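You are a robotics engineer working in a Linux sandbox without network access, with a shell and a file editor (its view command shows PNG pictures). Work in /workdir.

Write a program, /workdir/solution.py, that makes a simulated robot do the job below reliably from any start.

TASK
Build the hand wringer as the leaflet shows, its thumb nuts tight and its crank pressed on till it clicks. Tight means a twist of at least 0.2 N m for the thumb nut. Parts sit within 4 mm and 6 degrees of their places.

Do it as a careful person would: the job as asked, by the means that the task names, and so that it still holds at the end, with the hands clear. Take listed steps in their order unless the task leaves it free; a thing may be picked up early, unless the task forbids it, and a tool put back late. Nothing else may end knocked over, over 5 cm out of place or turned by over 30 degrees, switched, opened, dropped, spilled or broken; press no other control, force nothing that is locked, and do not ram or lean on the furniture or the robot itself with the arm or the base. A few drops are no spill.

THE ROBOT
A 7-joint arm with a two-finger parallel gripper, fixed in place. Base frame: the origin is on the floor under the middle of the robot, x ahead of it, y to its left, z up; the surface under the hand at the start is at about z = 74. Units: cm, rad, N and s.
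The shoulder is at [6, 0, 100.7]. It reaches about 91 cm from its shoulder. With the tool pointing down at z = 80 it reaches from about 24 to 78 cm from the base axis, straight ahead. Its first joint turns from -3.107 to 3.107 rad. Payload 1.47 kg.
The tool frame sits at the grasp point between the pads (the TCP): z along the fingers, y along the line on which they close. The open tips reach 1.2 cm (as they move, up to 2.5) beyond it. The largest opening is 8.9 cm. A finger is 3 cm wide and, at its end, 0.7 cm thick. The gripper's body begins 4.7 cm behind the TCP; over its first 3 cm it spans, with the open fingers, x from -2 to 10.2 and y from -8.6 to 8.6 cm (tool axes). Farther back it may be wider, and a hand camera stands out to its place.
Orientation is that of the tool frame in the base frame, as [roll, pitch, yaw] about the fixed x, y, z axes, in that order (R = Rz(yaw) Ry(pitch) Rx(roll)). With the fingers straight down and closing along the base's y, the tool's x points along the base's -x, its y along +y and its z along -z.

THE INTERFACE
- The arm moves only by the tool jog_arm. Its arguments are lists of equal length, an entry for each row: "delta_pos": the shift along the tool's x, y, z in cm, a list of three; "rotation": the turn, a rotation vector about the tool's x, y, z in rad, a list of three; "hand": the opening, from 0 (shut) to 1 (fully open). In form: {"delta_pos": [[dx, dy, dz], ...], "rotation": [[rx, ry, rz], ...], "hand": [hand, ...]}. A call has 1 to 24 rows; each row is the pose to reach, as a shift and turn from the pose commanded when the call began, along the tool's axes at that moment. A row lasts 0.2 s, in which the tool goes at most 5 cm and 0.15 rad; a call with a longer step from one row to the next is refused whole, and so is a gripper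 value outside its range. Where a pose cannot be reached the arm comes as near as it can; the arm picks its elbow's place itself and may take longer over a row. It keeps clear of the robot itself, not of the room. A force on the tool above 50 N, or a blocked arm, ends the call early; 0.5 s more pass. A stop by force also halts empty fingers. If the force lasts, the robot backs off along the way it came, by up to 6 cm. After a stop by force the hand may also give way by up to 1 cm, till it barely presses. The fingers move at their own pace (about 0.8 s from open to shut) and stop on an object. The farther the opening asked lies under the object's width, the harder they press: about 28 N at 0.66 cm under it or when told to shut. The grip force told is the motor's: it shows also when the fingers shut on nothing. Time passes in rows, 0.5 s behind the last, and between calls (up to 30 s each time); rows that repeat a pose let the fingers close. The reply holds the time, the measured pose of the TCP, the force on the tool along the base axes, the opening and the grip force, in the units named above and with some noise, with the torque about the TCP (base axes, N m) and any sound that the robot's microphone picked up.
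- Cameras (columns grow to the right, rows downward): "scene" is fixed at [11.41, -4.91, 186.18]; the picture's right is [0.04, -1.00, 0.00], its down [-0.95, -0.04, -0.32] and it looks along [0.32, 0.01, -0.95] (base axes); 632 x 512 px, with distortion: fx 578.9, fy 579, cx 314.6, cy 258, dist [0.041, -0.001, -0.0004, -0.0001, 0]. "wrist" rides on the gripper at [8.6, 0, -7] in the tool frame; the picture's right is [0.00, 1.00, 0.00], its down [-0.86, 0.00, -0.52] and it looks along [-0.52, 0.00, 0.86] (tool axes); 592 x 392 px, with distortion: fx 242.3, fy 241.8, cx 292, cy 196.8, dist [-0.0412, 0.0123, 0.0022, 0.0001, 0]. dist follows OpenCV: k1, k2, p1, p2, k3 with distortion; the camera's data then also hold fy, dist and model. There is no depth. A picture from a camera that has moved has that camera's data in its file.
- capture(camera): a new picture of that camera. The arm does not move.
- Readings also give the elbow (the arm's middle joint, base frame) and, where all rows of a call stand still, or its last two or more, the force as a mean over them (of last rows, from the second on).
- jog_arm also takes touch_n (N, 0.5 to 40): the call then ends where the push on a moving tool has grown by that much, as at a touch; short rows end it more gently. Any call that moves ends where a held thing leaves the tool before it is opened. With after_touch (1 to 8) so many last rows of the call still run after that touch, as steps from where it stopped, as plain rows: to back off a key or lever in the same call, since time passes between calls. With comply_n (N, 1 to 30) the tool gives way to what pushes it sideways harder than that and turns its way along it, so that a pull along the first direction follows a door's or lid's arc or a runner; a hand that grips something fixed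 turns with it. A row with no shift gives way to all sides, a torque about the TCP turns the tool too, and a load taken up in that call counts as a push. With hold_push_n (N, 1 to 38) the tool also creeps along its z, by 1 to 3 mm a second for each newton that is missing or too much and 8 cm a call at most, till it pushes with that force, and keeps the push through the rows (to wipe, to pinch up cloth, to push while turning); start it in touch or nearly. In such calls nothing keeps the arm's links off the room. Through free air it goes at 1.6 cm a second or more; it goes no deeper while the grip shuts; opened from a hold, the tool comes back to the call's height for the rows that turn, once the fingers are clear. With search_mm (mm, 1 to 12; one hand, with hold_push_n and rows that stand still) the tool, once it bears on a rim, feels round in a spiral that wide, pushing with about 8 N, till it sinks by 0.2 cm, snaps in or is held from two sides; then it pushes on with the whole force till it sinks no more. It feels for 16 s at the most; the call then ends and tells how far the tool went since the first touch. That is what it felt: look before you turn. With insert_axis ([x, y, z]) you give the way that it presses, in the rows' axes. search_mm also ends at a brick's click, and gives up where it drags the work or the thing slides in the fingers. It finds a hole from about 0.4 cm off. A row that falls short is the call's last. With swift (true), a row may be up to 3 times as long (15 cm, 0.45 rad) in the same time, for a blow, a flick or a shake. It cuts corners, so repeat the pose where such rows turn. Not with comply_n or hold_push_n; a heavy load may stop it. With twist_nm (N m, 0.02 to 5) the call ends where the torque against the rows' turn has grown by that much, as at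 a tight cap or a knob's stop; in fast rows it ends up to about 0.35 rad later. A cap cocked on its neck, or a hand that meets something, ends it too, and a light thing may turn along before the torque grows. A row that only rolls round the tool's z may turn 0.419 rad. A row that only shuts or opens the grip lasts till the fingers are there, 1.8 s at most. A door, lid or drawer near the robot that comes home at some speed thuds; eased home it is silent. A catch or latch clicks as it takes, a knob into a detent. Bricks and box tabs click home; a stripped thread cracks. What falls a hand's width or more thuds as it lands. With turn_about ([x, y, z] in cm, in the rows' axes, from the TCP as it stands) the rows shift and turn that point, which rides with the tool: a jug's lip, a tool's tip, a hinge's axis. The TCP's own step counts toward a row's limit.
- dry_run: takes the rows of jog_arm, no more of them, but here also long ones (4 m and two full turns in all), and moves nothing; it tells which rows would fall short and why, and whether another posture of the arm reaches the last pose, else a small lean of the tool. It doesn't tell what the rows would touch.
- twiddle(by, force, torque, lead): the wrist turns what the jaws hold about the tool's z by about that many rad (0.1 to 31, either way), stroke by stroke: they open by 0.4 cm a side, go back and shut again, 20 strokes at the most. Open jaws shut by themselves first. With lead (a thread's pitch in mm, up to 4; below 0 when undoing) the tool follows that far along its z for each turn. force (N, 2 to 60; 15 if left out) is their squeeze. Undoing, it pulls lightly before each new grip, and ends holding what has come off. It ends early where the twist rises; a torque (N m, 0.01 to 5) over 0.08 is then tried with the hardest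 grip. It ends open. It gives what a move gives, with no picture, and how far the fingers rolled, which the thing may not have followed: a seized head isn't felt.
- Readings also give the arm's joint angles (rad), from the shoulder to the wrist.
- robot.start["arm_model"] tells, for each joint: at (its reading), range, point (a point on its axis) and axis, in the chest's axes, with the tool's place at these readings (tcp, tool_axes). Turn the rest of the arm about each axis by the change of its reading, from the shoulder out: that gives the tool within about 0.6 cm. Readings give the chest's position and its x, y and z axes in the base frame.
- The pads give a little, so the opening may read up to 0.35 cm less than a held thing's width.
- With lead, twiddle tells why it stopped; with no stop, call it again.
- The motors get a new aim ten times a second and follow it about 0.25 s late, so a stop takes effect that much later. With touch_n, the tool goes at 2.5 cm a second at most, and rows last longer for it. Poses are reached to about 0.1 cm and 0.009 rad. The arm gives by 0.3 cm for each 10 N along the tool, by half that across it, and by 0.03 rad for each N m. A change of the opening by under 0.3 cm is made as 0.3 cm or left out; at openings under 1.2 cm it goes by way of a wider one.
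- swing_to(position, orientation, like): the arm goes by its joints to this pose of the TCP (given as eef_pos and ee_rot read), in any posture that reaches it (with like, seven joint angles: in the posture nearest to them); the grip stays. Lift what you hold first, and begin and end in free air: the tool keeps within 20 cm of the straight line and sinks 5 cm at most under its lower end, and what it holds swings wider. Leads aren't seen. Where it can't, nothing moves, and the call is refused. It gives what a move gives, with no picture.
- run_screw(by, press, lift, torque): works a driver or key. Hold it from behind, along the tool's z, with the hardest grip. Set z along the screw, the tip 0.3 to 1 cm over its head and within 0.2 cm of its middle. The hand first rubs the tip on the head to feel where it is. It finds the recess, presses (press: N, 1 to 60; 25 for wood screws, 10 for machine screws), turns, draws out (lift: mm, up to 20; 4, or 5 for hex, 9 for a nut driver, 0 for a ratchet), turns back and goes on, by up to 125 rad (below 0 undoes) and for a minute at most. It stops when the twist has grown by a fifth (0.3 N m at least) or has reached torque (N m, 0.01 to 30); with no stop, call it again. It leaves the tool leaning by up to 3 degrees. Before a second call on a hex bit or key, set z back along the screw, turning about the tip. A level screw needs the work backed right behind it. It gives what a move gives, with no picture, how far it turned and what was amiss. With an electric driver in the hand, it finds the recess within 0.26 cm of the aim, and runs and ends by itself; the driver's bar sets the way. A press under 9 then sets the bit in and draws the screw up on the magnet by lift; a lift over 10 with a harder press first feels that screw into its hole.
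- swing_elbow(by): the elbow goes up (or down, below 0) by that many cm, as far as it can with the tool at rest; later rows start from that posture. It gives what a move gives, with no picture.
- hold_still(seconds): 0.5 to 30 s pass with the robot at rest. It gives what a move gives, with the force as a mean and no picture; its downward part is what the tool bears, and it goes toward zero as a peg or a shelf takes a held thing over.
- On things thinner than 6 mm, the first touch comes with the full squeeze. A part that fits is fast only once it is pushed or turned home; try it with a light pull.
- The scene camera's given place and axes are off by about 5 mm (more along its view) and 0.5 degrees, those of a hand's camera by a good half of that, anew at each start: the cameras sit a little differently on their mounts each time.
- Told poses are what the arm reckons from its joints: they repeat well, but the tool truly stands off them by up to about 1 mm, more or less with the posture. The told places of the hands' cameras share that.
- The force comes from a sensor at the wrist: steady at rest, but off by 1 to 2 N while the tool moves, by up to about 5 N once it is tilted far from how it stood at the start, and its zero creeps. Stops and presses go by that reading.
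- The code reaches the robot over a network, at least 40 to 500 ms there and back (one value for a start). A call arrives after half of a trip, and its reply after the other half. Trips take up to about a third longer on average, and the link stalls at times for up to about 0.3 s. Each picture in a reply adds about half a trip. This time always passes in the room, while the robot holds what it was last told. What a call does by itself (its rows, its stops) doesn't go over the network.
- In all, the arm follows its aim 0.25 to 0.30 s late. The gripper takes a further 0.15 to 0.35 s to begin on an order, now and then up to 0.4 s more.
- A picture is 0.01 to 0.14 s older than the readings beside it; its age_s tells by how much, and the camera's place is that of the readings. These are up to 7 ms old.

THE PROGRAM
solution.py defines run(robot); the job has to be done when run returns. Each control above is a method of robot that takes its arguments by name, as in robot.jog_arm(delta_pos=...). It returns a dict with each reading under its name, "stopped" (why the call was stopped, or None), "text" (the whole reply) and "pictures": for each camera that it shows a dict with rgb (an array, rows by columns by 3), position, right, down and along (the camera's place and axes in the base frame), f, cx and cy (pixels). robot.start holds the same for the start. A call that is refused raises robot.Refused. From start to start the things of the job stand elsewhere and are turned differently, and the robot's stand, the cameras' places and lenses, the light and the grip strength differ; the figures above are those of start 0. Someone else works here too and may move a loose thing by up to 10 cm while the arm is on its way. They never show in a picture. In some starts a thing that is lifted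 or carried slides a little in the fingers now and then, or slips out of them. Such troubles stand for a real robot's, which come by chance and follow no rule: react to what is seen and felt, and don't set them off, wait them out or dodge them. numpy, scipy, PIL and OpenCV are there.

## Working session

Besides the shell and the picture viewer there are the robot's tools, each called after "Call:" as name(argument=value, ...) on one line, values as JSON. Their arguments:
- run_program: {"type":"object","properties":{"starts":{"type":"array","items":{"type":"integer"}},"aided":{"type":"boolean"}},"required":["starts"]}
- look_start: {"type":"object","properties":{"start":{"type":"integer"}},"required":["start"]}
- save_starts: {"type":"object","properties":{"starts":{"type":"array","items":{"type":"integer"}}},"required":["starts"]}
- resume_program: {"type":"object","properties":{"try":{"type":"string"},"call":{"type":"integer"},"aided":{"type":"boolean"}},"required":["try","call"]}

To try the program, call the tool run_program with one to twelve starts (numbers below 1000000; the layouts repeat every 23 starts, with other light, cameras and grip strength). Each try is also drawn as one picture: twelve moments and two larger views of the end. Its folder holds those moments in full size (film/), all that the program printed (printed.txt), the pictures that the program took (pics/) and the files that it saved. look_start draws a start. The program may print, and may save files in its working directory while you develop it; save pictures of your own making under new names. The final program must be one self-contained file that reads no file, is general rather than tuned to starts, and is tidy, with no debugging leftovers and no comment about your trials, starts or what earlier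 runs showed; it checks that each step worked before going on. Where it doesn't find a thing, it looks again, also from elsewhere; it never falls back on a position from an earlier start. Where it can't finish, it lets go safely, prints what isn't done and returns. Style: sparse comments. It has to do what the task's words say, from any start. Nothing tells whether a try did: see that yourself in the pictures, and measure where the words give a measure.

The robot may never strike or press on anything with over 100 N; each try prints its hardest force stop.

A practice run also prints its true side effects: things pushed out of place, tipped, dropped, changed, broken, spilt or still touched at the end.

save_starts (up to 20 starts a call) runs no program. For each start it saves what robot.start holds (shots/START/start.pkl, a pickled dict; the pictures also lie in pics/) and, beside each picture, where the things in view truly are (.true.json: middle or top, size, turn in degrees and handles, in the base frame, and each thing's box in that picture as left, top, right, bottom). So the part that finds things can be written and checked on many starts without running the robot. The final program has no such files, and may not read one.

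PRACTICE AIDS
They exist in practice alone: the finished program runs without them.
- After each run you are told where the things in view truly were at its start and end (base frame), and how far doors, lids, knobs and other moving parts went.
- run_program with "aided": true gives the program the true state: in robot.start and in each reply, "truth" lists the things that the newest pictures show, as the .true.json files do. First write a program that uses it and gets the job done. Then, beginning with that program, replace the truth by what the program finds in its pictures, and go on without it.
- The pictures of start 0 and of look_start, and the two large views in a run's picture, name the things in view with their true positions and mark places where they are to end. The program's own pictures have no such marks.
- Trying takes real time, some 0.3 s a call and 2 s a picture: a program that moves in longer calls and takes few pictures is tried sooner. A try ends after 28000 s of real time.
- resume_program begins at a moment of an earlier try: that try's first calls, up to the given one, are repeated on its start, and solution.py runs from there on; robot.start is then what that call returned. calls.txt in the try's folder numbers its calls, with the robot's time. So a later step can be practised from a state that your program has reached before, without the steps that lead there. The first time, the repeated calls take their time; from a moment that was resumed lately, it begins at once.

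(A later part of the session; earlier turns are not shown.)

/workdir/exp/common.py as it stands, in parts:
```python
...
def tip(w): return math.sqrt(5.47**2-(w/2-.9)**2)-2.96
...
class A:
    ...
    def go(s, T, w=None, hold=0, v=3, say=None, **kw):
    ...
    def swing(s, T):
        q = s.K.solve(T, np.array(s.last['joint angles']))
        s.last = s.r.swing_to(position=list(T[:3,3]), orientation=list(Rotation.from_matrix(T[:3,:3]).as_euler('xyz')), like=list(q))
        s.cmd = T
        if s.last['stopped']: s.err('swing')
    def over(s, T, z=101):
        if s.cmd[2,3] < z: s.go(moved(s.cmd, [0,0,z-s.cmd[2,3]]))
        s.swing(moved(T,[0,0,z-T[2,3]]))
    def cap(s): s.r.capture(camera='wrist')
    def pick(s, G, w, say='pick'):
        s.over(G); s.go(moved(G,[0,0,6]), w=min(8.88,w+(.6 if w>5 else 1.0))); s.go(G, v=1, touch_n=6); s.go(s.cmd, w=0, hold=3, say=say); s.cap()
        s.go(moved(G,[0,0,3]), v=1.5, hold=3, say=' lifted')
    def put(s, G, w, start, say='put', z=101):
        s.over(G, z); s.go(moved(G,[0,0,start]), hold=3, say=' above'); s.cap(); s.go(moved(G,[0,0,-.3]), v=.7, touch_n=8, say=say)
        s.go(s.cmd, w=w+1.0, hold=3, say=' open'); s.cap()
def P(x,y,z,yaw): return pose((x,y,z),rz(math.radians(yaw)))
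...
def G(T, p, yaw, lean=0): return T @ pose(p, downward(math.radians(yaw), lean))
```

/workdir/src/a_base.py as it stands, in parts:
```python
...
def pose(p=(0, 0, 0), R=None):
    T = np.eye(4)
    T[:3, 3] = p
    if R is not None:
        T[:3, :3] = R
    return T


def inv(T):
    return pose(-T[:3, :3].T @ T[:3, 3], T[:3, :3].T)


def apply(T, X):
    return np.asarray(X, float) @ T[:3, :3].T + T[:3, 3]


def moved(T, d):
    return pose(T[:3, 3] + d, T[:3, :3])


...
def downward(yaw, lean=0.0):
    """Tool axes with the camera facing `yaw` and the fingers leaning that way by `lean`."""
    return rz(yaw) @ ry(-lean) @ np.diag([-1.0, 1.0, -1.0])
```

```bash
cd /workdir; cat src/c_shape.py src/e_view.py; cat tmp/dims.py
```

```text
class Shape:
    """A part's edges, round outlines and solids, in its own axes."""

    def __init__(self, step=0.3):
        self.step = step
        self.points, self.tangents = np.zeros((0, 3)), np.zeros((0, 3))
        self.cones, self.boxes, self.rounds = [], [], []

    def add(self, points, tangents):
        self.points = np.vstack([self.points, points])
        self.tangents = np.vstack([self.tangents, np.broadcast_to(tangents, points.shape)])

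    def fractions(self, length):
        n = max(2, int(length / self.step + 0.37))
        return ((np.arange(n) + 0.7) / (n + 0.4))[:, None]

    def line(self, a, b):
        a, b = np.array(a, float), np.array(b, float)
        self.add(a + (b - a) * self.fractions(np.linalg.norm(b - a)), unit(b - a))

    def ring(self, centre, axis, radius, start=0.0, sweep=2 * math.pi, n=24):
        u, v = np.eye(3)[(axis + 1) % 3], np.eye(3)[(axis + 2) % 3]
        a = (start + sweep * (np.arange(n) + 0.5) / n)[:, None]
        self.add(centre + radius * (np.cos(a) * u + np.sin(a) * v), np.cos(a) * v - np.sin(a) * u)

    def outline(self, corners, z):
        for a, b in zip(corners, corners[1:] + corners[:1]):
            self.line((*a, z), (*b, z))

    def prism(self, corners, lo, hi):
        self.outline(corners, lo)
        self.outline(corners, hi)
        for c in corners:
            self.line((*c, lo), (*c, hi))

    def box(self, lo, hi):
        self.boxes.append((np.array(lo, float), np.array(hi, float)))

    def rod(self, centre, axis, lo, hi, radius, end_radius=None, rings=(0, 1)):
        ends = [np.array(centre, float) + np.eye(3)[axis] * t for t in (lo, hi)]
        radii = (radius, end_radius or radius)
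        f = self.fractions(hi - lo)
        self.cones.append((ends[0] + (ends[1] - ends[0]) * f, axis, radii[0] + (radii[1] - radii[0]) * f))
        self.rounds.append((np.array(centre, float), axis, lo, hi, sum(radii) / 2))
        for i in rings:
            self.ring(ends[i], axis, radii[i], n=24 if radius > 0.6 else 12)

    def edges(self, eye):
        """Points and tangents of all edges, with the outlines of round solids as seen from `eye`."""
        points, tangents = [self.points], [self.tangents]
        for spine, axis, radius in self.cones:
            a = np.eye(3)[axis]
            d = (eye - spine[0]) * (1 - a)
            s = np.minimum(radius / (np.linalg.norm(d) + 1e-9), 1.0)
            d = unit(d)
            side = np.cross(a, d)
            for sign in (-1, 1):
                points.append(spine + radius * (s * d + sign * np.sqrt(1 - s * s) * side))
                tangents.append(np.broadcast_to(a, spine.shape))
        return np.vstack(points), np.vstack(tangents)

    def entry(self, X, D, grow=0.0):
        """The least t >= 0 at which each ray X + t D is inside a solid; inf if it never is."""
        D = np.where(np.abs(D) < 1e-9, 1e-9, D)
        X = np.broadcast_to(X, D.shape)
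        best = np.full(len(D), np.inf)
        for lo, hi in self.boxes:
            g = np.maximum(grow, (lo - hi) * 0.45)
            a, b = (lo - g - X) / D, (hi + g - X) / D
            near, far = np.maximum(np.minimum(a, b).max(1), 0), np.maximum(a, b).min(1)
            best = np.where(near < far, np.minimum(best, near), best)
        for centre, axis, lo, hi, radius in self.rounds:
            Y = X - centre
            i, j = (axis + 1) % 3, (axis + 2) % 3
            A = D[:, i] ** 2 + D[:, j] ** 2
            B = D[:, i] * Y[:, i] + D[:, j] * Y[:, j]
            root = np.sqrt(np.maximum(B * B - A * (Y[:, i] ** 2 + Y[:, j] ** 2 - (radius + grow) ** 2), 0))
            a, b = (lo - grow - Y[:, axis]) / D[:, axis], (hi + grow - Y[:, axis]) / D[:, axis]
            near = np.maximum(np.maximum(np.minimum(a, b), (-B - root) / A), 0)
            far = np.minimum(np.maximum(a, b), (-B + root) / A)
            best = np.where(near < far, np.minimum(best, near), best)
        return best

    def distance(self, X):
        """Distance of points from the solids, negative inside."""
        best = np.full(len(X), np.inf)
        for lo, hi in self.boxes:
            d = np.maximum(lo - X, X - hi)
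            best = np.minimum(best, np.linalg.norm(np.maximum(d, 0), axis=1) + np.minimum(d.max(1), 0))
        for centre, axis, lo, hi, radius in self.rounds:
            Y = X - centre
            a = np.maximum(lo - Y[:, axis], Y[:, axis] - hi)
            r = np.hypot(Y[:, (axis + 1) % 3], Y[:, (axis + 2) % 3]) - radius
            best = np.minimum(best, np.hypot(np.maximum(a, 0), np.maximum(r, 0)) + np.minimum(np.maximum(a, r), 0))
        return best


def rectangle(x, y):
    return [(-x, -y), (x, -y), (x, y), (-x, y)]


class View:
    """A picture with its camera. `mount` corrects the told place of the camera."""

    def __init__(self, picture, mount, shift=(0, 0, 0), opening=None):
        self.rgb = np.asarray(picture["rgb"], np.float32)
        u, _, vt = np.linalg.svd(np.array([picture["right"], picture["down"], picture["along"]], float).T)
        self.told = pose(np.asarray(picture["position"], float) - shift, u @ vt)
        self.K = np.array([[picture["f"], 0, picture["cx"]], [0, picture.get("fy", picture["f"]), picture["cy"]],
                           [0, 0, 1.0]])
        self.dist = np.array(picture.get("dist", np.zeros(5)), float)
        self.mount = mount
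        self.height, self.width = self.rgb.shape[:2]
        self.free = np.ones((self.height, self.width), bool)

    @property
    def T(self):
        return self.told @ self.mount

    def pixels(self, Q):
        z = np.maximum(Q[..., 2], 1e-3)
        x, y = np.clip(Q[..., 0] / z, -2, 2), np.clip(Q[..., 1] / z, -2, 2)
        k1, k2, p1, p2, k3 = self.dist
        r2 = x * x + y * y
        f = 1 + r2 * (k1 + r2 * (k2 + r2 * k3))
        u = x * f + 2 * p1 * x * y + p2 * (r2 + 2 * x * x)
        v = y * f + p1 * (r2 + 2 * y * y) + 2 * p2 * x * y
        return np.stack([u * self.K[0, 0] + self.K[0, 2], v * self.K[1, 1] + self.K[1, 2]], -1)

    def project(self, X):
        return self.pixels(apply(inv(self.T), X))

    def rays(self, uv):
        xy = cv2.undistortPoints(np.asarray(uv, float).reshape(-1, 1, 2), self.K, self.dist).reshape(-1, 2)
        return np.c_[xy, np.ones(len(xy))] @ self.T[:3, :3].T

    def on_level(self, uv, z):
        d, eye = self.rays(uv), self.T[:3, 3]
        return eye + d * ((z - eye[2]) / np.minimum(d[:, 2:], -1e-3))

    def inside(self, uv, border=4):
        ok = ((uv[..., 0] >= border) & (uv[..., 0] < self.width - border)
              & (uv[..., 1] >= border) & (uv[..., 1] < self.height - border))
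        return ok & self.at(self.free, uv)

    def at(self, image, uv):
        return image[np.clip(np.rint(uv[..., 1]), 0, self.height - 1).astype(int),
                     np.clip(np.rint(uv[..., 0]), 0, self.width - 1).astype(int)]

    def nearest_edges(self, uv, normal, reach):
        """Offset along each normal to the best edge within `reach` pixels, and that edge's strength."""
        n = int(2 * reach) + 4
        s = np.arange(-n, n + 1) * 0.5
        along = normal[:, ::-1] * [1, -1]
        profile = 0
        for t in (-1.0, 0.0, 1.0):
            m = ((uv + t * along)[:, None] + s[:, None] * normal[:, None]).astype(np.float32)
            profile = profile + cv2.remap(self.rgb, m, None, cv2.INTER_CUBIC, borderMode=cv2.BORDER_REPLICATE) / 3
        a, b = profile[:, 3:], profile[:, :-3]
        g = np.linalg.norm(a - b, axis=2) / np.sqrt((a + b).mean(2).clip(0) / 200 + 0.15)
        s = (s[3:] + s[:-3])[1:-1] / 2
        left, mid, right = g[:, :-2], g[:, 1:-1], g[:, 2:]
        merit = np.where((mid >= left) & (mid > right), mid / (mid + 25), 0) * np.exp(-(s / reach) ** 2)
        rows, k = np.arange(len(uv)), merit.argmax(1)
        left, mid, right = left[rows, k], mid[rows, k], right[rows, k]
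        fine = 0.25 * (right - left) / np.maximum(2 * mid - left - right, 1e-3)
        return s[k] + np.clip(fine, -0.25, 0.25), mid * (merit[rows, k] > 0)
import glob,json,pickle,sys,re
S=lambda *n: ''.join(open(f'/workdir/src/{x}.py').read() for x in n)
exec(S('a_base','c_shape','e_view'))
np.set_printoptions(precision=3,suppress=True,linewidth=170)
D=dict(bedx=14.5,bedy=6.5,bedh=2.0,rodx=11.5,rody=3.0,rodr=.4,rodh=17.0,frx=9.45,fry=3.25,frh=2.3,fix=9.15,fiy=2.95,
 bx=1.1,by=4.1,hy=3.0,hr=.48,gr=.5,pedh=5.0,woodh=4.1,flh=1.6,prh=3.6,bossy=1.3,bossx=1.1,
 rl=10.,rr=2.,sr=.45,idl=13.,dl0=13.,dl1=16.3,c0=14.3,c1=15.,cr=.8,shr=.8,shl=10.25,
 px=9.,py=2.8,ph=1.6,pw=.2,
 brx=12.6,bry=4.2,brc=10.4,brw=1.5,brh=.8,ribx=7.5,riby=.7,ribh=2.6,bhx=11.5,bhy=3.,bhr=.48,
 nr=1.3,nh=1.6,nb=.5,nhr=.4,spr=.7,sph=2.4,spi=.45,
 hubr=1.0,hubl=1.9,a0=.85,a1=1.55,aw=.8,al=4.5,hl=6.2,hr0=.65,hr1=.95,sor=.5)
D0=dict(D)
def shapes(D):
    class O: pass
    d=O(); d.__dict__.update(D); out={}
    def mk(step):
        s=Shape(step); cnt=iter(CNT.get(len(out),[])); rec=[]
        def fr(length):
            n=next(cnt,None) or max(2,int(length/step+.37)); rec.append(n); return ((np.arange(n)+.7)/(n+.4))[:,None]
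        s.fractions=fr; CNT[len(out)]=rec; return s
    s=mk(.5); s.outline(rectangle(d.bedx,d.bedy),d.bedh); s.box((-d.bedx,-d.bedy,0),(d.bedx,d.bedy,d.bedh))
    for c in rectangle(d.bedx,d.bedy): s.line((*c,0),(*c,d.bedh))
    s.outline(rectangle(d.frx,d.fry),d.frh); s.outline(rectangle(d.fix,d.fiy),d.frh)
    for c in rectangle(d.rodx,d.rody): s.rod((*c,0),2,d.bedh,d.rodh,d.rodr)
    out['bed']=s
    for nm,h in (('ped',d.pedh),('wood',d.woodh),('press',d.flh)):
        s=mk(.25); s.prism(rectangle(d.bx,d.by),0,h); s.box((-d.bx,-d.by,0),(d.bx,d.by,h))
        for y in (-d.hy,d.hy): s.ring((0,y,h),2,d.hr)
        if nm=='press': s.prism(rectangle(d.bossx,d.bossy),h,d.prh); s.box((-d.bossx,-d.bossy,h-.3),(d.bossx,d.bossy,d.prh))
        else:
            for y in (-d.gr,d.gr): s.line((-d.bx,y,h),(d.bx,y,h))
        out[nm]=s
    for nm in ('drive','idle'):
        s=mk(.3); s.rod((0,0,0),0,-d.rl,d.rl,d.rr)
        s.rod((0,0,0),0,d.rl,d.shl,d.shr,rings=(1,));s.rod((0,0,0),0,-d.shl,-d.rl,d.shr,rings=(0,))
        s.rod((0,0,0),0,-(d.idl if nm=='idle' else d.dl0),-d.shl-.3,d.sr,rings=(0,))
        s.rod((0,0,0),0,d.shl+.3,d.idl if nm=='idle' else d.dl1,d.sr,rings=(1,))
        if nm=='drive': s.rod((0,0,0),0,d.c0,d.c1,d.cr)
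        out[nm]=s
    s=mk(.4); s.outline(rectangle(d.px,d.py),d.ph); s.outline(rectangle(d.px-d.pw,d.py-d.pw),d.ph); s.outline(rectangle(d.px,d.py),0); s.box((-d.px,-d.py,0),(d.px,d.py,d.ph)); out['pan']=s
    s=mk(.3); h=[(d.brc,-d.brw),(d.brc,-d.bry),(d.brx,-d.bry),(d.brx,d.bry),(d.brc,d.bry),(d.brc,d.brw)]
    s.prism(h+[(-x,-y) for x,y in h],0,d.brh); s.prism(rectangle(d.ribx,d.riby),d.brh,d.ribh)
    s.box((-d.brx,-d.brw,0),(d.brx,d.brw,d.brh)); s.box((d.brc,-d.bry,0),(d.brx,d.bry,d.brh)); s.box((-d.brx,-d.bry,0),(-d.brc,d.bry,d.brh)); s.box((-d.ribx,-d.riby,0),(d.ribx,d.riby,d.ribh))
    for c in rectangle(d.bhx,d.bhy): s.ring((*c,d.brh),2,d.bhr)
    out['bridge']=s
    s=mk(.2); s.rod((0,0,0),2,d.nb,d.nh,d.nr); s.ring((0,0,d.nh),2,d.nhr); out['nut']=s
    s=mk(.2); s.rod((0,0,0),2,0,d.sph,d.spr); s.ring((0,0,d.sph),2,d.spi); out['spring']=s
    s=mk(.2); s.rod((0,0,0),0,0,d.hubl,d.hubr); s.ring((0,0,0),0,d.sor)
    for x in (d.a0,d.a1):
        for y in (-d.aw,d.aw): s.line((x,y,-.8),(x,y,-d.al))
        s.ring((x,0,-d.al),0,d.aw,math.pi,math.pi,10)
    s.box((d.a0,-d.aw,-d.al),(d.a1,d.aw,0)); s.rod((0,0,-d.al),0,d.a1+.2,d.hl-.5,d.hr0,d.hr1,rings=()); s.ring((d.hl,0,-d.al),0,.6)
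    out['crank']=s
    return out
CNT={}
SH=shapes(D)
def P(x,y,z,yaw): return pose((x,y,z),rz(math.radians(yaw)))
items=[['bed',P(47.5,-1.4,74,135)],['pan',P(46.8,34.7,74.9,1)],['bridge',P(46.6,42.7,74.9,1)],['drive',P(45.65,21.07,76.9,1)],['idle',P(47,28.1,76.9,1)]]
for nm,x in (('ped',35),('wood',40.5),('press',46)): items+=[[nm,P(x,-28.8,74.9,-2)],[nm,P(x,-41.2,74.9,2)]]
for c in ((30.7,-19.9,74),(52.8,-38.4,74.9),(51.2,-34.6,74.9),(52.1,-51.3,74)): items.append(['spring',P(*c,0)])
items.append(['nut',P(49.6,-19.6,74,0)])
mount=np.eye(4); views=[]
for r,lo in (('005',10),('006',1)):
    for f in sorted(glob.glob(f'/workdir/runs/{r}_start0/pics/*_wrist.png'))[lo:]:
        c=json.load(open(f[:-4]+'.json')); c['rgb']=cv2.imread(f)[:,:,::-1]
        v=View(c,mount,np.array([.06,-.114,-.05])); v.name=f[14:17]+f[-14:-10]; views.append(v)
        m=np.ones((392,592),np.uint8); m[370:]=0
        for poly in ([(172,236),(196,236),(208,282),(175,372),(20,392),(82,335)],[(412,236),(388,236),(376,282),(409,372),(564,392),(502,335)]): cv2.fillPoly(m,[np.array(poly)],0)
        v.free=m>0
v=[v for v in views if v.name=='006/032'][0]
hub=v.on_level([(190+170/2.6,110+278/2.6)],75.9)[0]
items.append(['crank',pose(hub,np.array([[0,-1,0],[0,0,-1],[-1,0,0]]).T*[1,-1,1])])
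for uv in ((190+170/2.6,110+410/2.6),(190+421/2.6,110+409/2.6)): items.append(['nut',pose(v.on_level([uv],76.5)[0]-[0,0,1.6])])
def samples(k,v,SH):
    nm,T=items[k]; eye=v.T[:3,3]; e=apply(inv(T),eye); p,t=SH[nm].edges(e)
    return apply(T,p),t@T[:3,:3].T
def step(reach,dims=False,pv=False):
    keys=list(D) if dims else []; N=6+6*len(items)+len(keys)+(3*len(views) if pv else 0); H=np.eye(N)*1e-2; g=np.zeros(N); res=[]
    alt=[shapes({**D,k:D[k]+.01}) for k in keys]; SH=shapes(D); b=6+6*len(items)
    for i,k in enumerate(keys): H[b+i,b+i]+=50; g[b+i]+=50*(D0[k]-D[k])
    if pv: H[b+len(keys):,b+len(keys):]+=np.eye(3*len(views))*400
    for vi,v in enumerate(views):
        v.dbg=[]; C=inv(v.T); eye=v.T[:3,3]
        for k,(nm,T) in enumerate(items):
            X,t=samples(k,v,SH); Q=apply(C,X); uv=v.pixels(Q); ok=v.inside(uv)&(Q[:,2]>3)&(Q[:,2]<32)
            if ok.sum()<10: continue
            for n2,T2 in items:
                I=inv(T2); ok&=SH[n2].entry(apply(I,X),(eye-X)@I[:3,:3].T,-.05)>1
            if ok.sum()<10: continue
            X,t,Q,uv=X[ok],t[ok],Q[ok],uv[ok]
            n=unit(v.project(X+.05*t)-uv)[:,::-1]*[1,-1]
            off,st=v.nearest_edges(uv,n,reach)
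            w=(st/(st+25))**2/(1+(off/(reach*.35))**2)**2/.25
            G=np.c_[n,-(n*Q[:,:2]).sum(1)/Q[:,2]]*(v.K[0,0]/Q[:,2:]); Gw=G@v.T[:3,:3].T
            J=np.zeros((len(X),N)); J[:,:3]=-G; J[:,3:6]=-np.cross(Q,G); J[:,6+6*k:9+6*k]=Gw; J[:,9+6*k:12+6*k]=np.cross(X-T[:3,3],Gw)
            for i,s in enumerate(alt): J[:,b+i]=((samples(k,v,s)[0][ok]-X)*Gw).sum(1)/.01
            if pv: J[:,b+len(keys)+3*vi:b+len(keys)+3*vi+3]=-Gw
            H+=J.T@(J*w[:,None]); g+=J.T@(w*off); res.append(np.c_[off,w]); v.dbg.append((uv,off,st))
    for k,(nm,T) in enumerate(items):
        i=9+6*k
        if nm in('nut','spring'): H[i:i+3,i:i+3]+=1e7*np.eye(3)
        elif nm in('drive','idle'): H[i:i+3,i:i+3]+=1e7*np.outer(T[:3,0],T[:3,0])
        elif nm!='crank': H[i:i+2,i:i+2]+=1e8*np.eye(2)
        if nm not in('crank','drive','idle') and dims: z0=74 if T[2,3]<74.45 else 74.9; H[i-1,i-1]+=3e3; g[i-1]+=3e3*(z0-T[2,3])
    x=np.linalg.solve(H,g)
    mount[:]=mount@pose(x[:3],turn(x[3:6]))
    for k,it in enumerate(items): it[1]=pose(it[1][:3,3]+x[6+6*k:9+6*k],turn(x[9+6*k:12+6*k])@it[1][:3,:3])
    for i,k in enumerate(keys): D[k]+=x[b+i]
    if pv:
        for vi,v in enumerate(views): d=x[b+len(keys)+3*vi:][:3]; v.told[:3,3]+=d; v.dd=getattr(v,'dd',0)+d
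    r=np.vstack(res); print(reach,'rms %.2f'%np.sqrt((r[:,0]**2*r[:,1]).sum()/r[:,1].sum()),mount[:3,3],rotvec(mount[:3,:3]))
for r in (8,8,6,6,4,4,3,3): step(r)
for r in (3,3,2.5,2,2,2,1.5,1.5): step(r,True)
print({k:round(float(x),2) for k,x in D.items()})
for nm,T in items: print(nm,T[:3,3],'%.2f'%math.degrees(heading(T[:3,0])),end=' | ')
print(items[-3][1])
for r in (2,1.5,1.5): step(r,True,True)
print([(v.name,np.round(v.dd,2).tolist()) for v in views])
for v in views:
    im=cv2.resize(v.rgb[:,:,::-1].astype(np.uint8),None,fx=4,fy=4,interpolation=cv2.INTER_CUBIC)
    for uv,off,st in v.dbg:
        for p,o,s in zip(uv,off,st): cv2.circle(im,tuple(int(x) for x in (p+.5)*4-.5),1,(0,255,0) if abs(o)<.6 and s>6 else (255,0,255),-1)
    cv2.imwrite('/workdir/tmp/ov_'+v.name.replace('/','_')+'.png',im)
```

```bash
cd /workdir; cat exp/common.py; cat exp/e4.py; cat exp/e3.py; cat tmp/mont.py
```

```text
import time, pickle
np.set_printoptions(precision=2, suppress=True, linewidth=150)
def T_of(r): return pose(r['eef_pos'], Rotation.from_euler('xyz', r['ee_rot']).as_matrix())
def tip(w): return math.sqrt(5.47**2-(w/2-.9)**2)-2.96
KNOWN=('time','eef_pos','ee_rot','ft_force','moment','grip_width','gripper_force','joint angles','elbow','chest position','chest axes','stopped','text','pictures','truth',"joints allow a turn about the tool's z of")
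class A:
    def __init__(s, robot):
        s.r = robot; s.last = robot.start; s.K = Kinematics(robot.start); s.cmd = T_of(s.last); s.hand = 1.0 if s.last['gripper_force']<5 else 0.
        if s.hand: s.hand=min(1,s.last['grip_width']/8.88)
    def err(s, tag, T=None):
        M = T_of(s.last); T = s.cmd if T is None else T
        print(tag, s.last['time'], M[:3,3], 'err', M[:3,3]-T[:3,3], (s.last['stopped'] or '')[:150].replace('the force on the tool changed by as much as was asked','TOUCH').split(';')[0], 'F', s.last['ft_force'], s.last['moment'], 'w', s.last['grip_width'], s.last['gripper_force'], {k:v for k,v in s.last.items() if k not in KNOWN and 'stopped' not in k} or '')
    def go(s, T, w=None, hold=0, v=3, say=None, **kw):
        if w is not None: s.hand = min(1, w/8.88)
        D = inv(s.cmd) @ T; d = D[:3,3]; r = rotvec(D[:3,:3])
        n = int(max(np.linalg.norm(d) / v, np.linalg.norm(r) / 0.12)) + 1
        f = [(i+1)/n for i in range(n)] + [1]*hold
        s.last = s.r.jog_arm(delta_pos=[list(d*x) for x in f], rotation=[list(r*x) for x in f], hand=[s.hand]*len(f), **kw)
        s.cmd = T
        if s.last['stopped'] or 'hold_push_n' in kw or 'comply_n' in kw: s.cmd = T_of(s.last)
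        if say or s.last['stopped']: s.err(say or 'go', T)
    def swing(s, T):
        q = s.K.solve(T, np.array(s.last['joint angles']))
        s.last = s.r.swing_to(position=list(T[:3,3]), orientation=list(Rotation.from_matrix(T[:3,:3]).as_euler('xyz')), like=list(q))
        s.cmd = T
        if s.last['stopped']: s.err('swing')
    def over(s, T, z=101):
        if s.cmd[2,3] < z: s.go(moved(s.cmd, [0,0,z-s.cmd[2,3]]))
        s.swing(moved(T,[0,0,z-T[2,3]]))
    def cap(s): s.r.capture(camera='wrist')
    def pick(s, G, w, say='pick'):
        s.over(G); s.go(moved(G,[0,0,6]), w=min(8.88,w+(.6 if w>5 else 1.0))); s.go(G, v=1, touch_n=6); s.go(s.cmd, w=0, hold=3, say=say); s.cap()
        s.go(moved(G,[0,0,3]), v=1.5, hold=3, say=' lifted')
    def put(s, G, w, start, say='put', z=101):
        s.over(G, z); s.go(moved(G,[0,0,start]), hold=3, say=' above'); s.cap(); s.go(moved(G,[0,0,-.3]), v=.7, touch_n=8, say=say)
        s.go(s.cmd, w=w+1.0, hold=3, say=' open'); s.cap()
def P(x,y,z,yaw): return pose((x,y,z),rz(math.radians(yaw)))
B=P(47.538,-1.311,74.1,134.6)
def G(T, p, yaw, lean=0): return T @ pose(p, downward(math.radians(yaw), lean))
def run(robot):
    a = A(robot)
    C = pose((59.805,-31.965,76.0), np.array([[0.005,-1,0],[0,0,1],[-1,-.005,0]]).T)
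    R = downward(math.pi/2+.005, math.radians(12))
    tipc = apply(C,[1.8,-.67,-2.17])
    Gp = pose(tipc - R[:,2]*tip(6.5), R)
    H = inv(C) @ Gp
    a.swing(pose((52,-28,100),R)); a.go(moved(Gp,[0,0,10])); a.go(moved(Gp,[0,0,5]),w=7.3); a.go(Gp,v=1,touch_n=5,say='down'); a.go(a.cmd,w=0,hold=3,say='grip'); a.cap(); a.go(moved(Gp,[0,0,3]),hold=3,say='lift'); a.cap()
    at = lambda x: B @ pose((x,0,7.0), np.array([[1,0,0],[0,0,1],[0,-1,0]]).T) @ H
    a.go(pose((52,-28,100),R)); a.over(at(17.5),100); a.go(at(17.5),hold=3,say='front'); a.cap()
    for x in np.arange(16.6,14.3,-.2):
        a.go(at(x),hold=3,say='x=%.1f'%x)
        if 'heard' in a.last: break
    a.cap()
    a.go(at(15.1),hold=2,say='relax')
    a.go(a.cmd,w=8,hold=3,say='open'); a.cap()
    a.go(moved(a.cmd,[0,0,6]),say='up'); a.last=robot.hold_still(seconds=3); a.cap()
def run(robot):
    a = A(robot)
    a.go(moved(a.cmd,[0,0,6]))
    g=lambda T,yaw: G(T,(0,0,1.2+tip(1.4)),yaw)
    T=g(P(52.137,-51.31,74,0),90); a.swing(moved(T,[-4,4,18])); a.go(moved(T,[0,0,6]),w=2.4); a.go(T,v=1,touch_n=6); a.go(T,w=0,hold=3,say='spring'); a.go(moved(T,[-4,4,18]))
    a.put(g(B@P(-11.5,-3,12.85,0),90),1.4,4.8,z=97)
    g=lambda T: G(T,(0,0,1.0+tip(1.2)),180)
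    a.pick(g(P(46.644,42.727,74.9,1.42)),1.2,'bridge'); a.put(g(B@P(0,0,15.25,0)),1.2,2.5)
    g=lambda T,yaw: G(T,(0,0,.5+tip(2.6)),yaw)
    a.pick(g(P(49.64,-19.58,74,0),90),2.6,'nut')
    T=g(B@P(11.5,3,17.0,0),90)
    a.over(T); a.go(moved(T,[0,0,.7]),hold=3,say='above'); a.cap(); a.go(moved(T,[0,0,-1.2]),v=.2,touch_n=3,say='nut on'); a.cap()
    for i in range(5):
        a.last=robot.twiddle(by=31,torque=.3,lead=1.25); a.cmd=T_of(a.last); a.err('tw'); a.cap(); print(a.last['stopped'])
        if a.last['stopped']: break
    a.hand=a.last['grip_width']/8.88
    a.go(moved(a.cmd,[0,0,8]))
import sys,cv2,glob,numpy as np
# mont.py run out scale cols crop(x0,y0,x1,y1) idx...
run,out,sc,cols=sys.argv[1],sys.argv[2],float(sys.argv[3]),int(sys.argv[4])
x0,y0,x1,y1=map(int,sys.argv[5].split(','))
fs=sorted(glob.glob(glob.glob(f'/workdir/runs/{run}*')[0]+'/pics/*_wrist.png'))
ims=[]
for a in sys.argv[6:]:
    f=fs[int(a)]
    im=cv2.resize(cv2.imread(f)[y0:y1,x0:x1],None,fx=sc,fy=sc,interpolation=cv2.INTER_CUBIC)
    cv2.putText(im,a+':'+f.split('/')[-1][:-10],(4,18),0,.6,(0,255,255),1); ims.append(im)
while len(ims)%cols: ims.append(ims[0]*0)
cv2.imwrite('/workdir/tmp/'+out+'.png',np.vstack([np.hstack(ims[i:i+cols]) for i in range(0,len(ims),cols)]))
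```

View /workdir/start0/pics/000_scene.png

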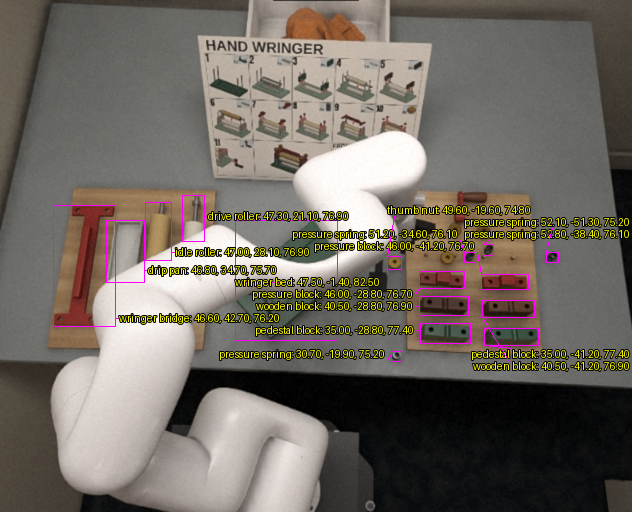

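```bash
cd /workdir; ls runs/011_start0 runs/013_start0 shots shots/0; tail -40 runs/011_start0/calls.txt; cat runs/013_start0/printed.txt
```

```text
runs/011_start0:
calls.txt
film
film.png
pics
printed.txt
solution.py

runs/013_start0:
calls.txt
film
film.png
pics
printed.txt
solution.py

shots:
0
1
10
1013
11
12
13
14
15
16
17
18
19
2
20
21
22
23
25
3
31
4
48
5
6
7
8
9

shots/0:
pics
start.pkl
177 346.2 s swing_to
178 347.6 s jog_arm
179 347.8 s capture
180 350.9 s jog_arm
181 352.6 s jog_arm
182 352.8 s capture
183 354.3 s jog_arm
184 357.2 s swing_to
185 359.1 s jog_arm
186 362.3 s jog_arm
187 364.2 s jog_arm
188 364.4 s capture
189 366.3 s jog_arm
190 368.5 s jog_arm
191 373.0 s swing_to
192 374.6 s jog_arm
193 374.8 s capture
194 377.1 s jog_arm
195 379.3 s jog_arm
196 379.5 s capture
197 380.8 s jog_arm
198 385.6 s swing_to
199 387.7 s jog_arm
200 390.7 s jog_arm
201 392.8 s jog_arm
202 392.9 s capture
203 394.9 s jog_arm
204 397.2 s jog_arm
205 400.0 s swing_to
206 401.9 s jog_arm
207 402.1 s capture
208 404.0 s jog_arm
209 404.2 s capture
210 470.5 s twiddle
211 470.7 s capture
212 534.3 s twiddle
213 534.5 s capture
214 563.1 s twiddle
215 563.2 s capture
216 564.6 s jog_arm
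down 572.2 [ 61.96 -34.25  77.78] err [-0.03 -0.08  0.51] stopped in row 6: TOUCH F [-0.1, -0.4, -0.1] [0.06, -0.01, -0.01] w 7.32 0.1 
grip 574.3 [ 62.03 -34.16  77.89] err [0.07 0.09 0.11]  F [0.2, -0.3, -0.1] [0.04, 0.01, 0.0] w 6.72 27.9 {'mean force': [-0.01, -0.15, 0.03]}
lift 576.0 [ 62.01 -34.13  80.29] err [0.02 0.04 0.02]  F [0.0, -0.2, -0.7] [0.03, 0.0, 0.01] w 6.72 27.8 {'mean force': [-0.11, -0.1, -0.36]}
go 577.9 [ 56.85 -30.93  90.65] err [ 4.85 -2.93 -9.35] stopped in row 5: the held thing left the tool F [0.3, -0.5, 0.1] [0.06, 0.04, 0.01] w 1.6 0.4 
front 585.9 [32.12 11.2  82.31] err [-0.03 -0.   -0.06]  F [0.0, -0.3, 0.1] [0.03, -0.01, 0.01] w 0.0 22.0 {'mean force': [0.23, -0.11, -0.17]}
x=16.6 587.6 [32.84 10.52 82.32] err [ 0.06 -0.04 -0.05]  F [0.0, -0.2, 0.1] [0.02, -0.01, 0.0] w 0.0 22.8 {'mean force': [0.0, -0.29, 0.11]}
x=16.4 589.1 [32.95 10.4  82.32] err [ 0.03 -0.02 -0.05]  F [-0.2, -0.2, 0.3] [0.02, -0.03, 0.0] w 0.0 22.3 {'mean force': [-0.19, -0.22, 0.1]}
x=16.2 590.5 [33.09 10.24 82.31] err [ 0.02 -0.03 -0.06]  F [0.0, 0.0, 0.1] [-0.02, 0.0, -0.01] w 0.0 22.8 {'mean force': [0.04, -0.23, 0.1]}
x=16.0 592.0 [33.21 10.12 82.35] err [ 0.   -0.01 -0.02]  F [0.2, -0.4, 0.2] [0.05, 0.03, 0.0] w 0.0 23.1 {'mean force': [0.09, -0.34, 0.16]}
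x=15.8 593.5 [33.35 10.   82.33] err [ 0.    0.01 -0.04]  F [0.0, -0.3, 0.2] [0.03, 0.0, 0.01] w 0.0 22.5 {'mean force': [0.01, -0.32, 0.32]}
x=15.6 595.0 [33.47  9.82 82.33] err [-0.02 -0.03 -0.04]  F [-0.3, -0.2, 0.2] [0.02, -0.05, 0.0] w 0.0 22.5 {'mean force': [-0.22, -0.23, 0.27]}
x=15.4 596.4 [33.69  9.71 82.3 ] err [ 0.06  0.   -0.07]  F [-0.2, -0.2, 0.1] [0.01, -0.03, 0.01] w 0.0 23.2 {'mean force': [-0.09, -0.21, 0.08]}
x=15.2 597.9 [33.77  9.51 82.31] err [ 0.   -0.05 -0.06]  F [-0.3, -0.2, 0.2] [0.01, -0.04, 0.0] w 0.0 22.6 {'mean force': [-0.11, -0.24, 0.17]}
x=15.0 599.4 [33.91  9.38 82.31] err [ 0.   -0.04 -0.06]  F [-0.2, -0.4, 0.2] [0.04, -0.03, 0.01] w 0.0 22.7 {'mean force': [-0.17, -0.3, 0.19]}
x=14.8 600.8 [34.14  9.26 82.33] err [ 0.09 -0.02 -0.04]  F [-0.2, -0.2, 0.1] [0.01, -0.04, 0.01] w 0.0 22.9 {'mean force': [-0.15, -0.38, 0.17]}
x=14.6 602.3 [34.24  9.06 82.31] err [ 0.05 -0.08 -0.06]  F [-0.1, -0.2, 0.1] [0.01, -0.02, 0.01] w 0.0 22.3 {'mean force': [-0.18, -0.25, 0.14]}
x=14.4 603.8 [34.34  8.95 82.32] err [ 0.01 -0.04 -0.05]  F [-0.2, -0.2, 0.2] [0.02, -0.04, 0.0] w 0.0 23.1 {'mean force': [-0.27, -0.26, 0.15]}
relax 605.3 [33.84  9.42 82.32] err [ 0.   -0.07 -0.05]  F [-0.1, -0.4, -0.2] [0.05, -0.04, 0.01] w 0.0 23.0 {'mean force': [-0.32, -0.25, 0.03]}
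open 607.8 [33.87  9.39 82.32] err [ 0.03 -0.1  -0.05]  F [-0.2, -0.3, 0.4] [0.04, -0.04, 0.01] w 8.04 0.0 {'mean force': [-1.37, -2.28, 0.54]}
up 609.4 [33.85  9.45 88.39] err [ 0.01 -0.04  0.02]  F [-0.1, -0.2, 0.0] [0.02, -0.03, 0.0] w 8.04 0.1 
```

```bash
cd /workdir; cat > exp/e5.py <<'EOF'
def run(robot):
    a = A(robot)
    g=lambda T,yaw: G(T,(0,0,.5+tip(2.6)),yaw)
    a.pick(g(P(56.8,-31.8,74.9,0),0),2.6,'nut')
    a.put(g(P(40,-21,74,0),0),2.6,2)
    a.go(moved(a.cmd,[0,0,15]))
    C = pose((59.805,-31.965,76.0), np.array([[0.005,-1,0],[0,0,1],[-1,-.005,0]]).T)
    R = downward(math.pi/2+.005, math.radians(12))
    tipc = apply(C,[1.8,-.67,-2.17])
    Gp = pose(tipc - R[:,2]*tip(6.7), R)
    H = inv(C) @ Gp
    a.swing(pose((52,-28,100),R)); a.go(moved(Gp,[0,0,10])); a.go(moved(Gp,[0,0,5]),w=7.5); a.go(Gp,v=1,touch_n=5,say='down'); a.go(a.cmd,w=0,hold=3,say='grip'); a.cap(); a.go(moved(Gp,[0,0,3]),hold=3,say='lift'); a.cap()
    at = lambda x: B @ pose((x,0,7.0), np.array([[1,0,0],[0,0,1],[0,-1,0]]).T) @ H
    a.go(pose((52,-28,100),R)); a.over(at(17.5),100); a.go(at(17.5),hold=3,say='front'); a.cap()
    for x in np.arange(16.6,14.3,-.2):
        a.go(at(x),hold=3,say='x=%.1f'%x)
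        if 'heard' in a.last: break
    a.cap()
    a.go(at(15.1),hold=2,say='relax')
    a.go(a.cmd,w=8,hold=3,say='open'); a.cap()
    a.go(moved(a.cmd,[0,0,6]),say='up'); a.last=robot.hold_still(seconds=3); a.cap()
EOF
cat src/a_base.py src/b_kin.py exp/common.py exp/e5.py > solution.py
```

```text
(no output)
```

Call:
resume_program(try="011_start0", call=216, aided=true)

```text
start 0: the program ran to its end; ended at 637 s after 45 calls; force stops 0; side effects: none; picture: runs/014_start0/film.png
truly, at the start (base frame, cm): wringer bed middle [47.5, -1.4, 82.5], turned 135.0 degrees; drip pan middle [46.8, 34.7, 75.7], turned 1.0 degrees; pedestal block middle [35.0, -28.8, 77.4], turned -2.0 degrees; wooden block middle [40.5, -28.8, 76.9], turned -2.0 degrees; pressure block middle [46.0, -28.8, 76.7], turned -2.0 degrees; pedestal block middle [35.0, -41.2, 77.4], turned 2.0 degrees; wooden block middle [40.5, -41.2, 76.9], turned 2.0 degrees; pressure block middle [46.0, -41.2, 76.7], turned 2.0 degrees; drive roller middle [47.3, 21.1, 76.9], turned -89.0 degrees; idle roller middle [47.0, 28.1, 76.9], turned -89.0 degrees; wringer bridge middle [46.6, 42.7, 76.2], turned 1.0 degrees; pressure spring middle [30.7, -19.9, 75.2], turned 59.0 degrees; pressure spring middle [52.8, -38.4, 76.1], turned -160.0 degrees; pressure spring middle [51.2, -34.6, 76.1], turned 170.0 degrees; pressure spring middle [52.1, -51.3, 75.2], turned -67.0 degrees; thumb nut middle [49.6, -19.6, 74.8], turned -103.0 degrees
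truly, at the end (base frame, cm): wringer bed middle [47.5, -1.4, 82.5], turned 135.0 degrees; drip pan middle [47.5, -1.4, 76.9], turned 135.0 degrees; pedestal block middle [39.4, 6.9, 78.6], turned 135.0 degrees; wooden block middle [39.4, 6.9, 83.1], turned 134.0 degrees; pressure block middle [39.5, 6.8, 87.0], turned 134.0 degrees; pedestal block middle [55.7, -9.6, 78.6], turned 135.0 degrees; wooden block middle [55.7, -9.6, 83.1], turned 135.0 degrees; pressure block middle [55.7, -9.6, 87.0], turned 135.0 degrees; drive roller middle [46.3, 0.0, 81.1], turned 45.0 degrees; idle roller middle [47.6, -1.3, 85.2], turned 44.0 degrees; wringer bridge middle [47.6, -1.4, 90.7], turned 135.0 degrees; pressure spring middle [37.4, 4.7, 88.2], turned -167.0 degrees; pressure spring middle [41.7, 8.9, 88.2], turned -26.0 degrees; thumb nut middle [37.3, 4.7, 91.0], turned 18.0 degrees; thumb nut middle [39.9, -21.1, 75.0], turned -90.0 degrees; thumb nut middle [56.9, -37.7, 75.7], turned -90.0 degrees
0.2, 0.2] [0.03, -0.04, -0.01] w 7.52 0.1 
grip 600.4 [ 62.01 -34.17  77.36] err [ 0.02 -0.01  0.14]  F [-1.2, 0.4, 2.8] [0.04, -0.08, 0.01] w 6.8 27.6 {'mean force': [-0.24, -0.13, 0.56]}
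lift 602.3 [ 61.96 -34.12  80.17] err [-0.03  0.04 -0.05]  F [-0.1, -0.1, -0.7] [0.02, -0.02, 0.0] w 6.8 27.4 {'mean force': [-0.11, -0.18, -0.64]}
front 611.2 [32.1  11.22 82.33] err [-0.06  0.03  0.01]  F [-0.1, -0.3, -0.6] [0.03, -0.04, 0.01] w 6.8 27.6 {'mean force': [0.06, -0.26, -0.82]}
x=16.6 612.9 [32.8  10.57 82.3 ] err [ 0.01  0.02 -0.02]  F [-0.5, -0.2, -0.7] [0.01, -0.08, 0.01] w 6.8 27.3 {'mean force': [-0.16, -0.4, -0.54]}
x=16.4 614.4 [32.94 10.43 82.28] err [ 0.01  0.02 -0.04]  F [-0.3, -0.1, -0.6] [0.0, -0.05, 0.0] w 6.8 27.5 {'mean force': [-0.17, -0.17, -0.55]}
x=16.2 615.9 [33.08 10.29 82.35] err [0.01 0.02 0.03]  F [-0.3, -0.3, -0.6] [0.03, -0.06, 0.01] w 6.8 27.8 {'mean force': [-0.25, -0.22, -0.59]}
x=16.0 617.3 [33.17 10.13 82.34] err [-0.04  0.    0.02]  F [-1.7, 0.4, -0.1] [0.06, -0.06, 0.04] w 6.8 27.6 {'mean force': [-1.52, 0.42, -0.14]}
x=15.8 618.8 [33.3  10.01 82.35] err [-0.05  0.03  0.03]  F [-3.1, -0.5, 1.2] [0.03, -0.09, 0.01] w 6.8 27.7 {'mean force': [-4.1, 0.74, 1.33]}
x=15.6 620.3 [33.52  9.81 82.36] err [ 0.03 -0.03  0.04]  F [-0.5, -0.8, -0.1] [0.03, -0.07, 0.0] w 6.8 27.4 {'mean force': [-1.03, -0.61, 0.05]}
x=15.4 621.7 [33.6   9.69 82.33] err [-0.03 -0.01  0.01]  F [-0.9, -0.7, 0.0] [0.04, -0.05, 0.0] w 6.8 28.2 {'mean force': [-0.88, -0.49, -0.07]}
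x=15.2 623.2 [33.73  9.56 82.34] err [-0.04  0.    0.02]  F [-2.8, -0.6, 1.1] [0.02, -0.04, -0.01] w 6.8 27.2 {'mean force': [-2.86, -0.51, 1.02]}
x=15.0 624.7 [33.95  9.35 82.35] err [ 0.04 -0.06  0.03]  F [-0.7, -1.0, -0.2] [0.02, -0.04, -0.02] w 6.8 27.5 {'mean force': [-0.85, -0.86, -0.1]}
x=14.8 626.1 [34.05  9.28 82.34] err [-0.01  0.01  0.02]  F [-2.0, 0.7, -0.1] [0.05, -0.02, -0.01] w 6.8 27.5 {'mean force': [-1.95, 0.66, -0.03]}
x=14.6 627.6 [34.12  9.12 82.38] err [-0.08 -0.01  0.06]  F [-3.6, 0.9, 0.8] [0.04, -0.01, -0.31] w 6.8 27.4 {'mean force': [-4.0, 1.25, 1.12], 'heard': 'snap'}
relax 629.1 [34.    9.25 82.39] err [ 0.16 -0.23  0.07]  F [2.5, -5.4, -0.3] [0.01, -0.05, -0.28] w 6.8 27.0 {'mean force': [2.43, -5.24, -0.33]}
open 631.6 [34.    9.26 82.41] err [ 0.16 -0.22  0.09]  F [-0.1, -0.2, 0.2] [0.02, -0.02, 0.0] w 8.04 0.0 {'mean force': [-0.41, -0.1, 0.21]}
up 633.1 [33.8   9.44 88.29] err [-0.04 -0.04 -0.03]  F [-0.2, -0.4, 0.0] [0.05, -0.04, 0.01] w 8.04 0.1
```

```bash
cd /workdir; head -12 runs/014_start0/printed.txt; ls runs/014_start0/pics; python3 tmp/mont.py 014 a 1.3 2 0,0,592,392 -4 -3 -2 -1
```

```text
nut 573.7 [ 56.82 -31.84  77.88] err [ 0.02 -0.04 -0.02]  F [-0.1, -0.1, 0.2] [0.01, -0.02, 0.0] w 2.6 27.7 {'mean force': [-0.11, -0.3, 0.2]}
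 lifted 575.8 [ 56.83 -31.82  80.9 ] err [ 0.03 -0.02  0.  ]  F [-0.1, -0.1, -0.5] [0.01, -0.03, 0.0] w 2.6 27.7 {'mean force': [-0.07, -0.21, -0.5]}
 above 582.7 [ 40.01 -21.04  78.93] err [ 0.01 -0.04 -0.07]  F [0.1, -0.4, -0.5] [0.05, 0.02, 0.0] w 2.6 28.1 {'mean force': [0.21, -0.39, -0.74]}
put 584.7 [ 39.94 -21.01  77.43] err [-0.06 -0.01  0.73] stopped in row 4: TOUCH F [-0.4, -0.4, 0.4] [0.03, -0.04, 0.0] w 2.6 28.0 
 open 586.6 [ 39.94 -21.01  77.43] err [0. 0. 0.]  F [-0.1, -0.3, 0.0] [0.02, -0.03, 0.0] w 3.64 0.0 {'mean force': [-0.14, -0.32, 0.04]}
down 597.7 [ 62.   -34.15  77.27] err [0.01 0.01 0.05]  F [-0.3, -0.2, 0.2] [0.03, -0.04, -0.01] w 7.52 0.1 
grip 600.4 [ 62.01 -34.17  77.36] err [ 0.02 -0.01  0.14]  F [-1.2, 0.4, 2.8] [0.04, -0.08, 0.01] w 6.8 27.6 {'mean force': [-0.24, -0.13, 0.56]}
lift 602.3 [ 61.96 -34.12  80.17] err [-0.03  0.04 -0.05]  F [-0.1, -0.1, -0.7] [0.02, -0.02, 0.0] w 6.8 27.4 {'mean force': [-0.11, -0.18, -0.64]}
front 611.2 [32.1  11.22 82.33] err [-0.06  0.03  0.01]  F [-0.1, -0.3, -0.6] [0.03, -0.04, 0.01] w 6.8 27.6 {'mean force': [0.06, -0.26, -0.82]}
x=16.6 612.9 [32.8  10.57 82.3 ] err [ 0.01  0.02 -0.02]  F [-0.5, -0.2, -0.7] [0.01, -0.08, 0.01] w 6.8 27.3 {'mean force': [-0.16, -0.4, -0.54]}
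x=16.4 614.4 [32.94 10.43 82.28] err [ 0.01  0.02 -0.04]  F [-0.3, -0.1, -0.6] [0.0, -0.05, 0.0] w 6.8 27.5 {'mean force': [-0.17, -0.17, -0.55]}
x=16.2 615.9 [33.08 10.29 82.35] err [0.01 0.02 0.03]  F [-0.3, -0.3, -0.6] [0.03, -0.06, 0.01] w 6.8 27.8 {'mean force': [-0.25, -0.22, -0.59]}
266_wrist.json
266_wrist.png
271_wrist.json
271_wrist.png
274_wrist.json
274_wrist.png
282_wrist.json
282_wrist.png
284_wrist.json
284_wrist.png
288_wrist.json
288_wrist.png
301_wrist.json
301_wrist.png
304_wrist.json
304_wrist.png
307_wrist.json
307_wrist.png
```

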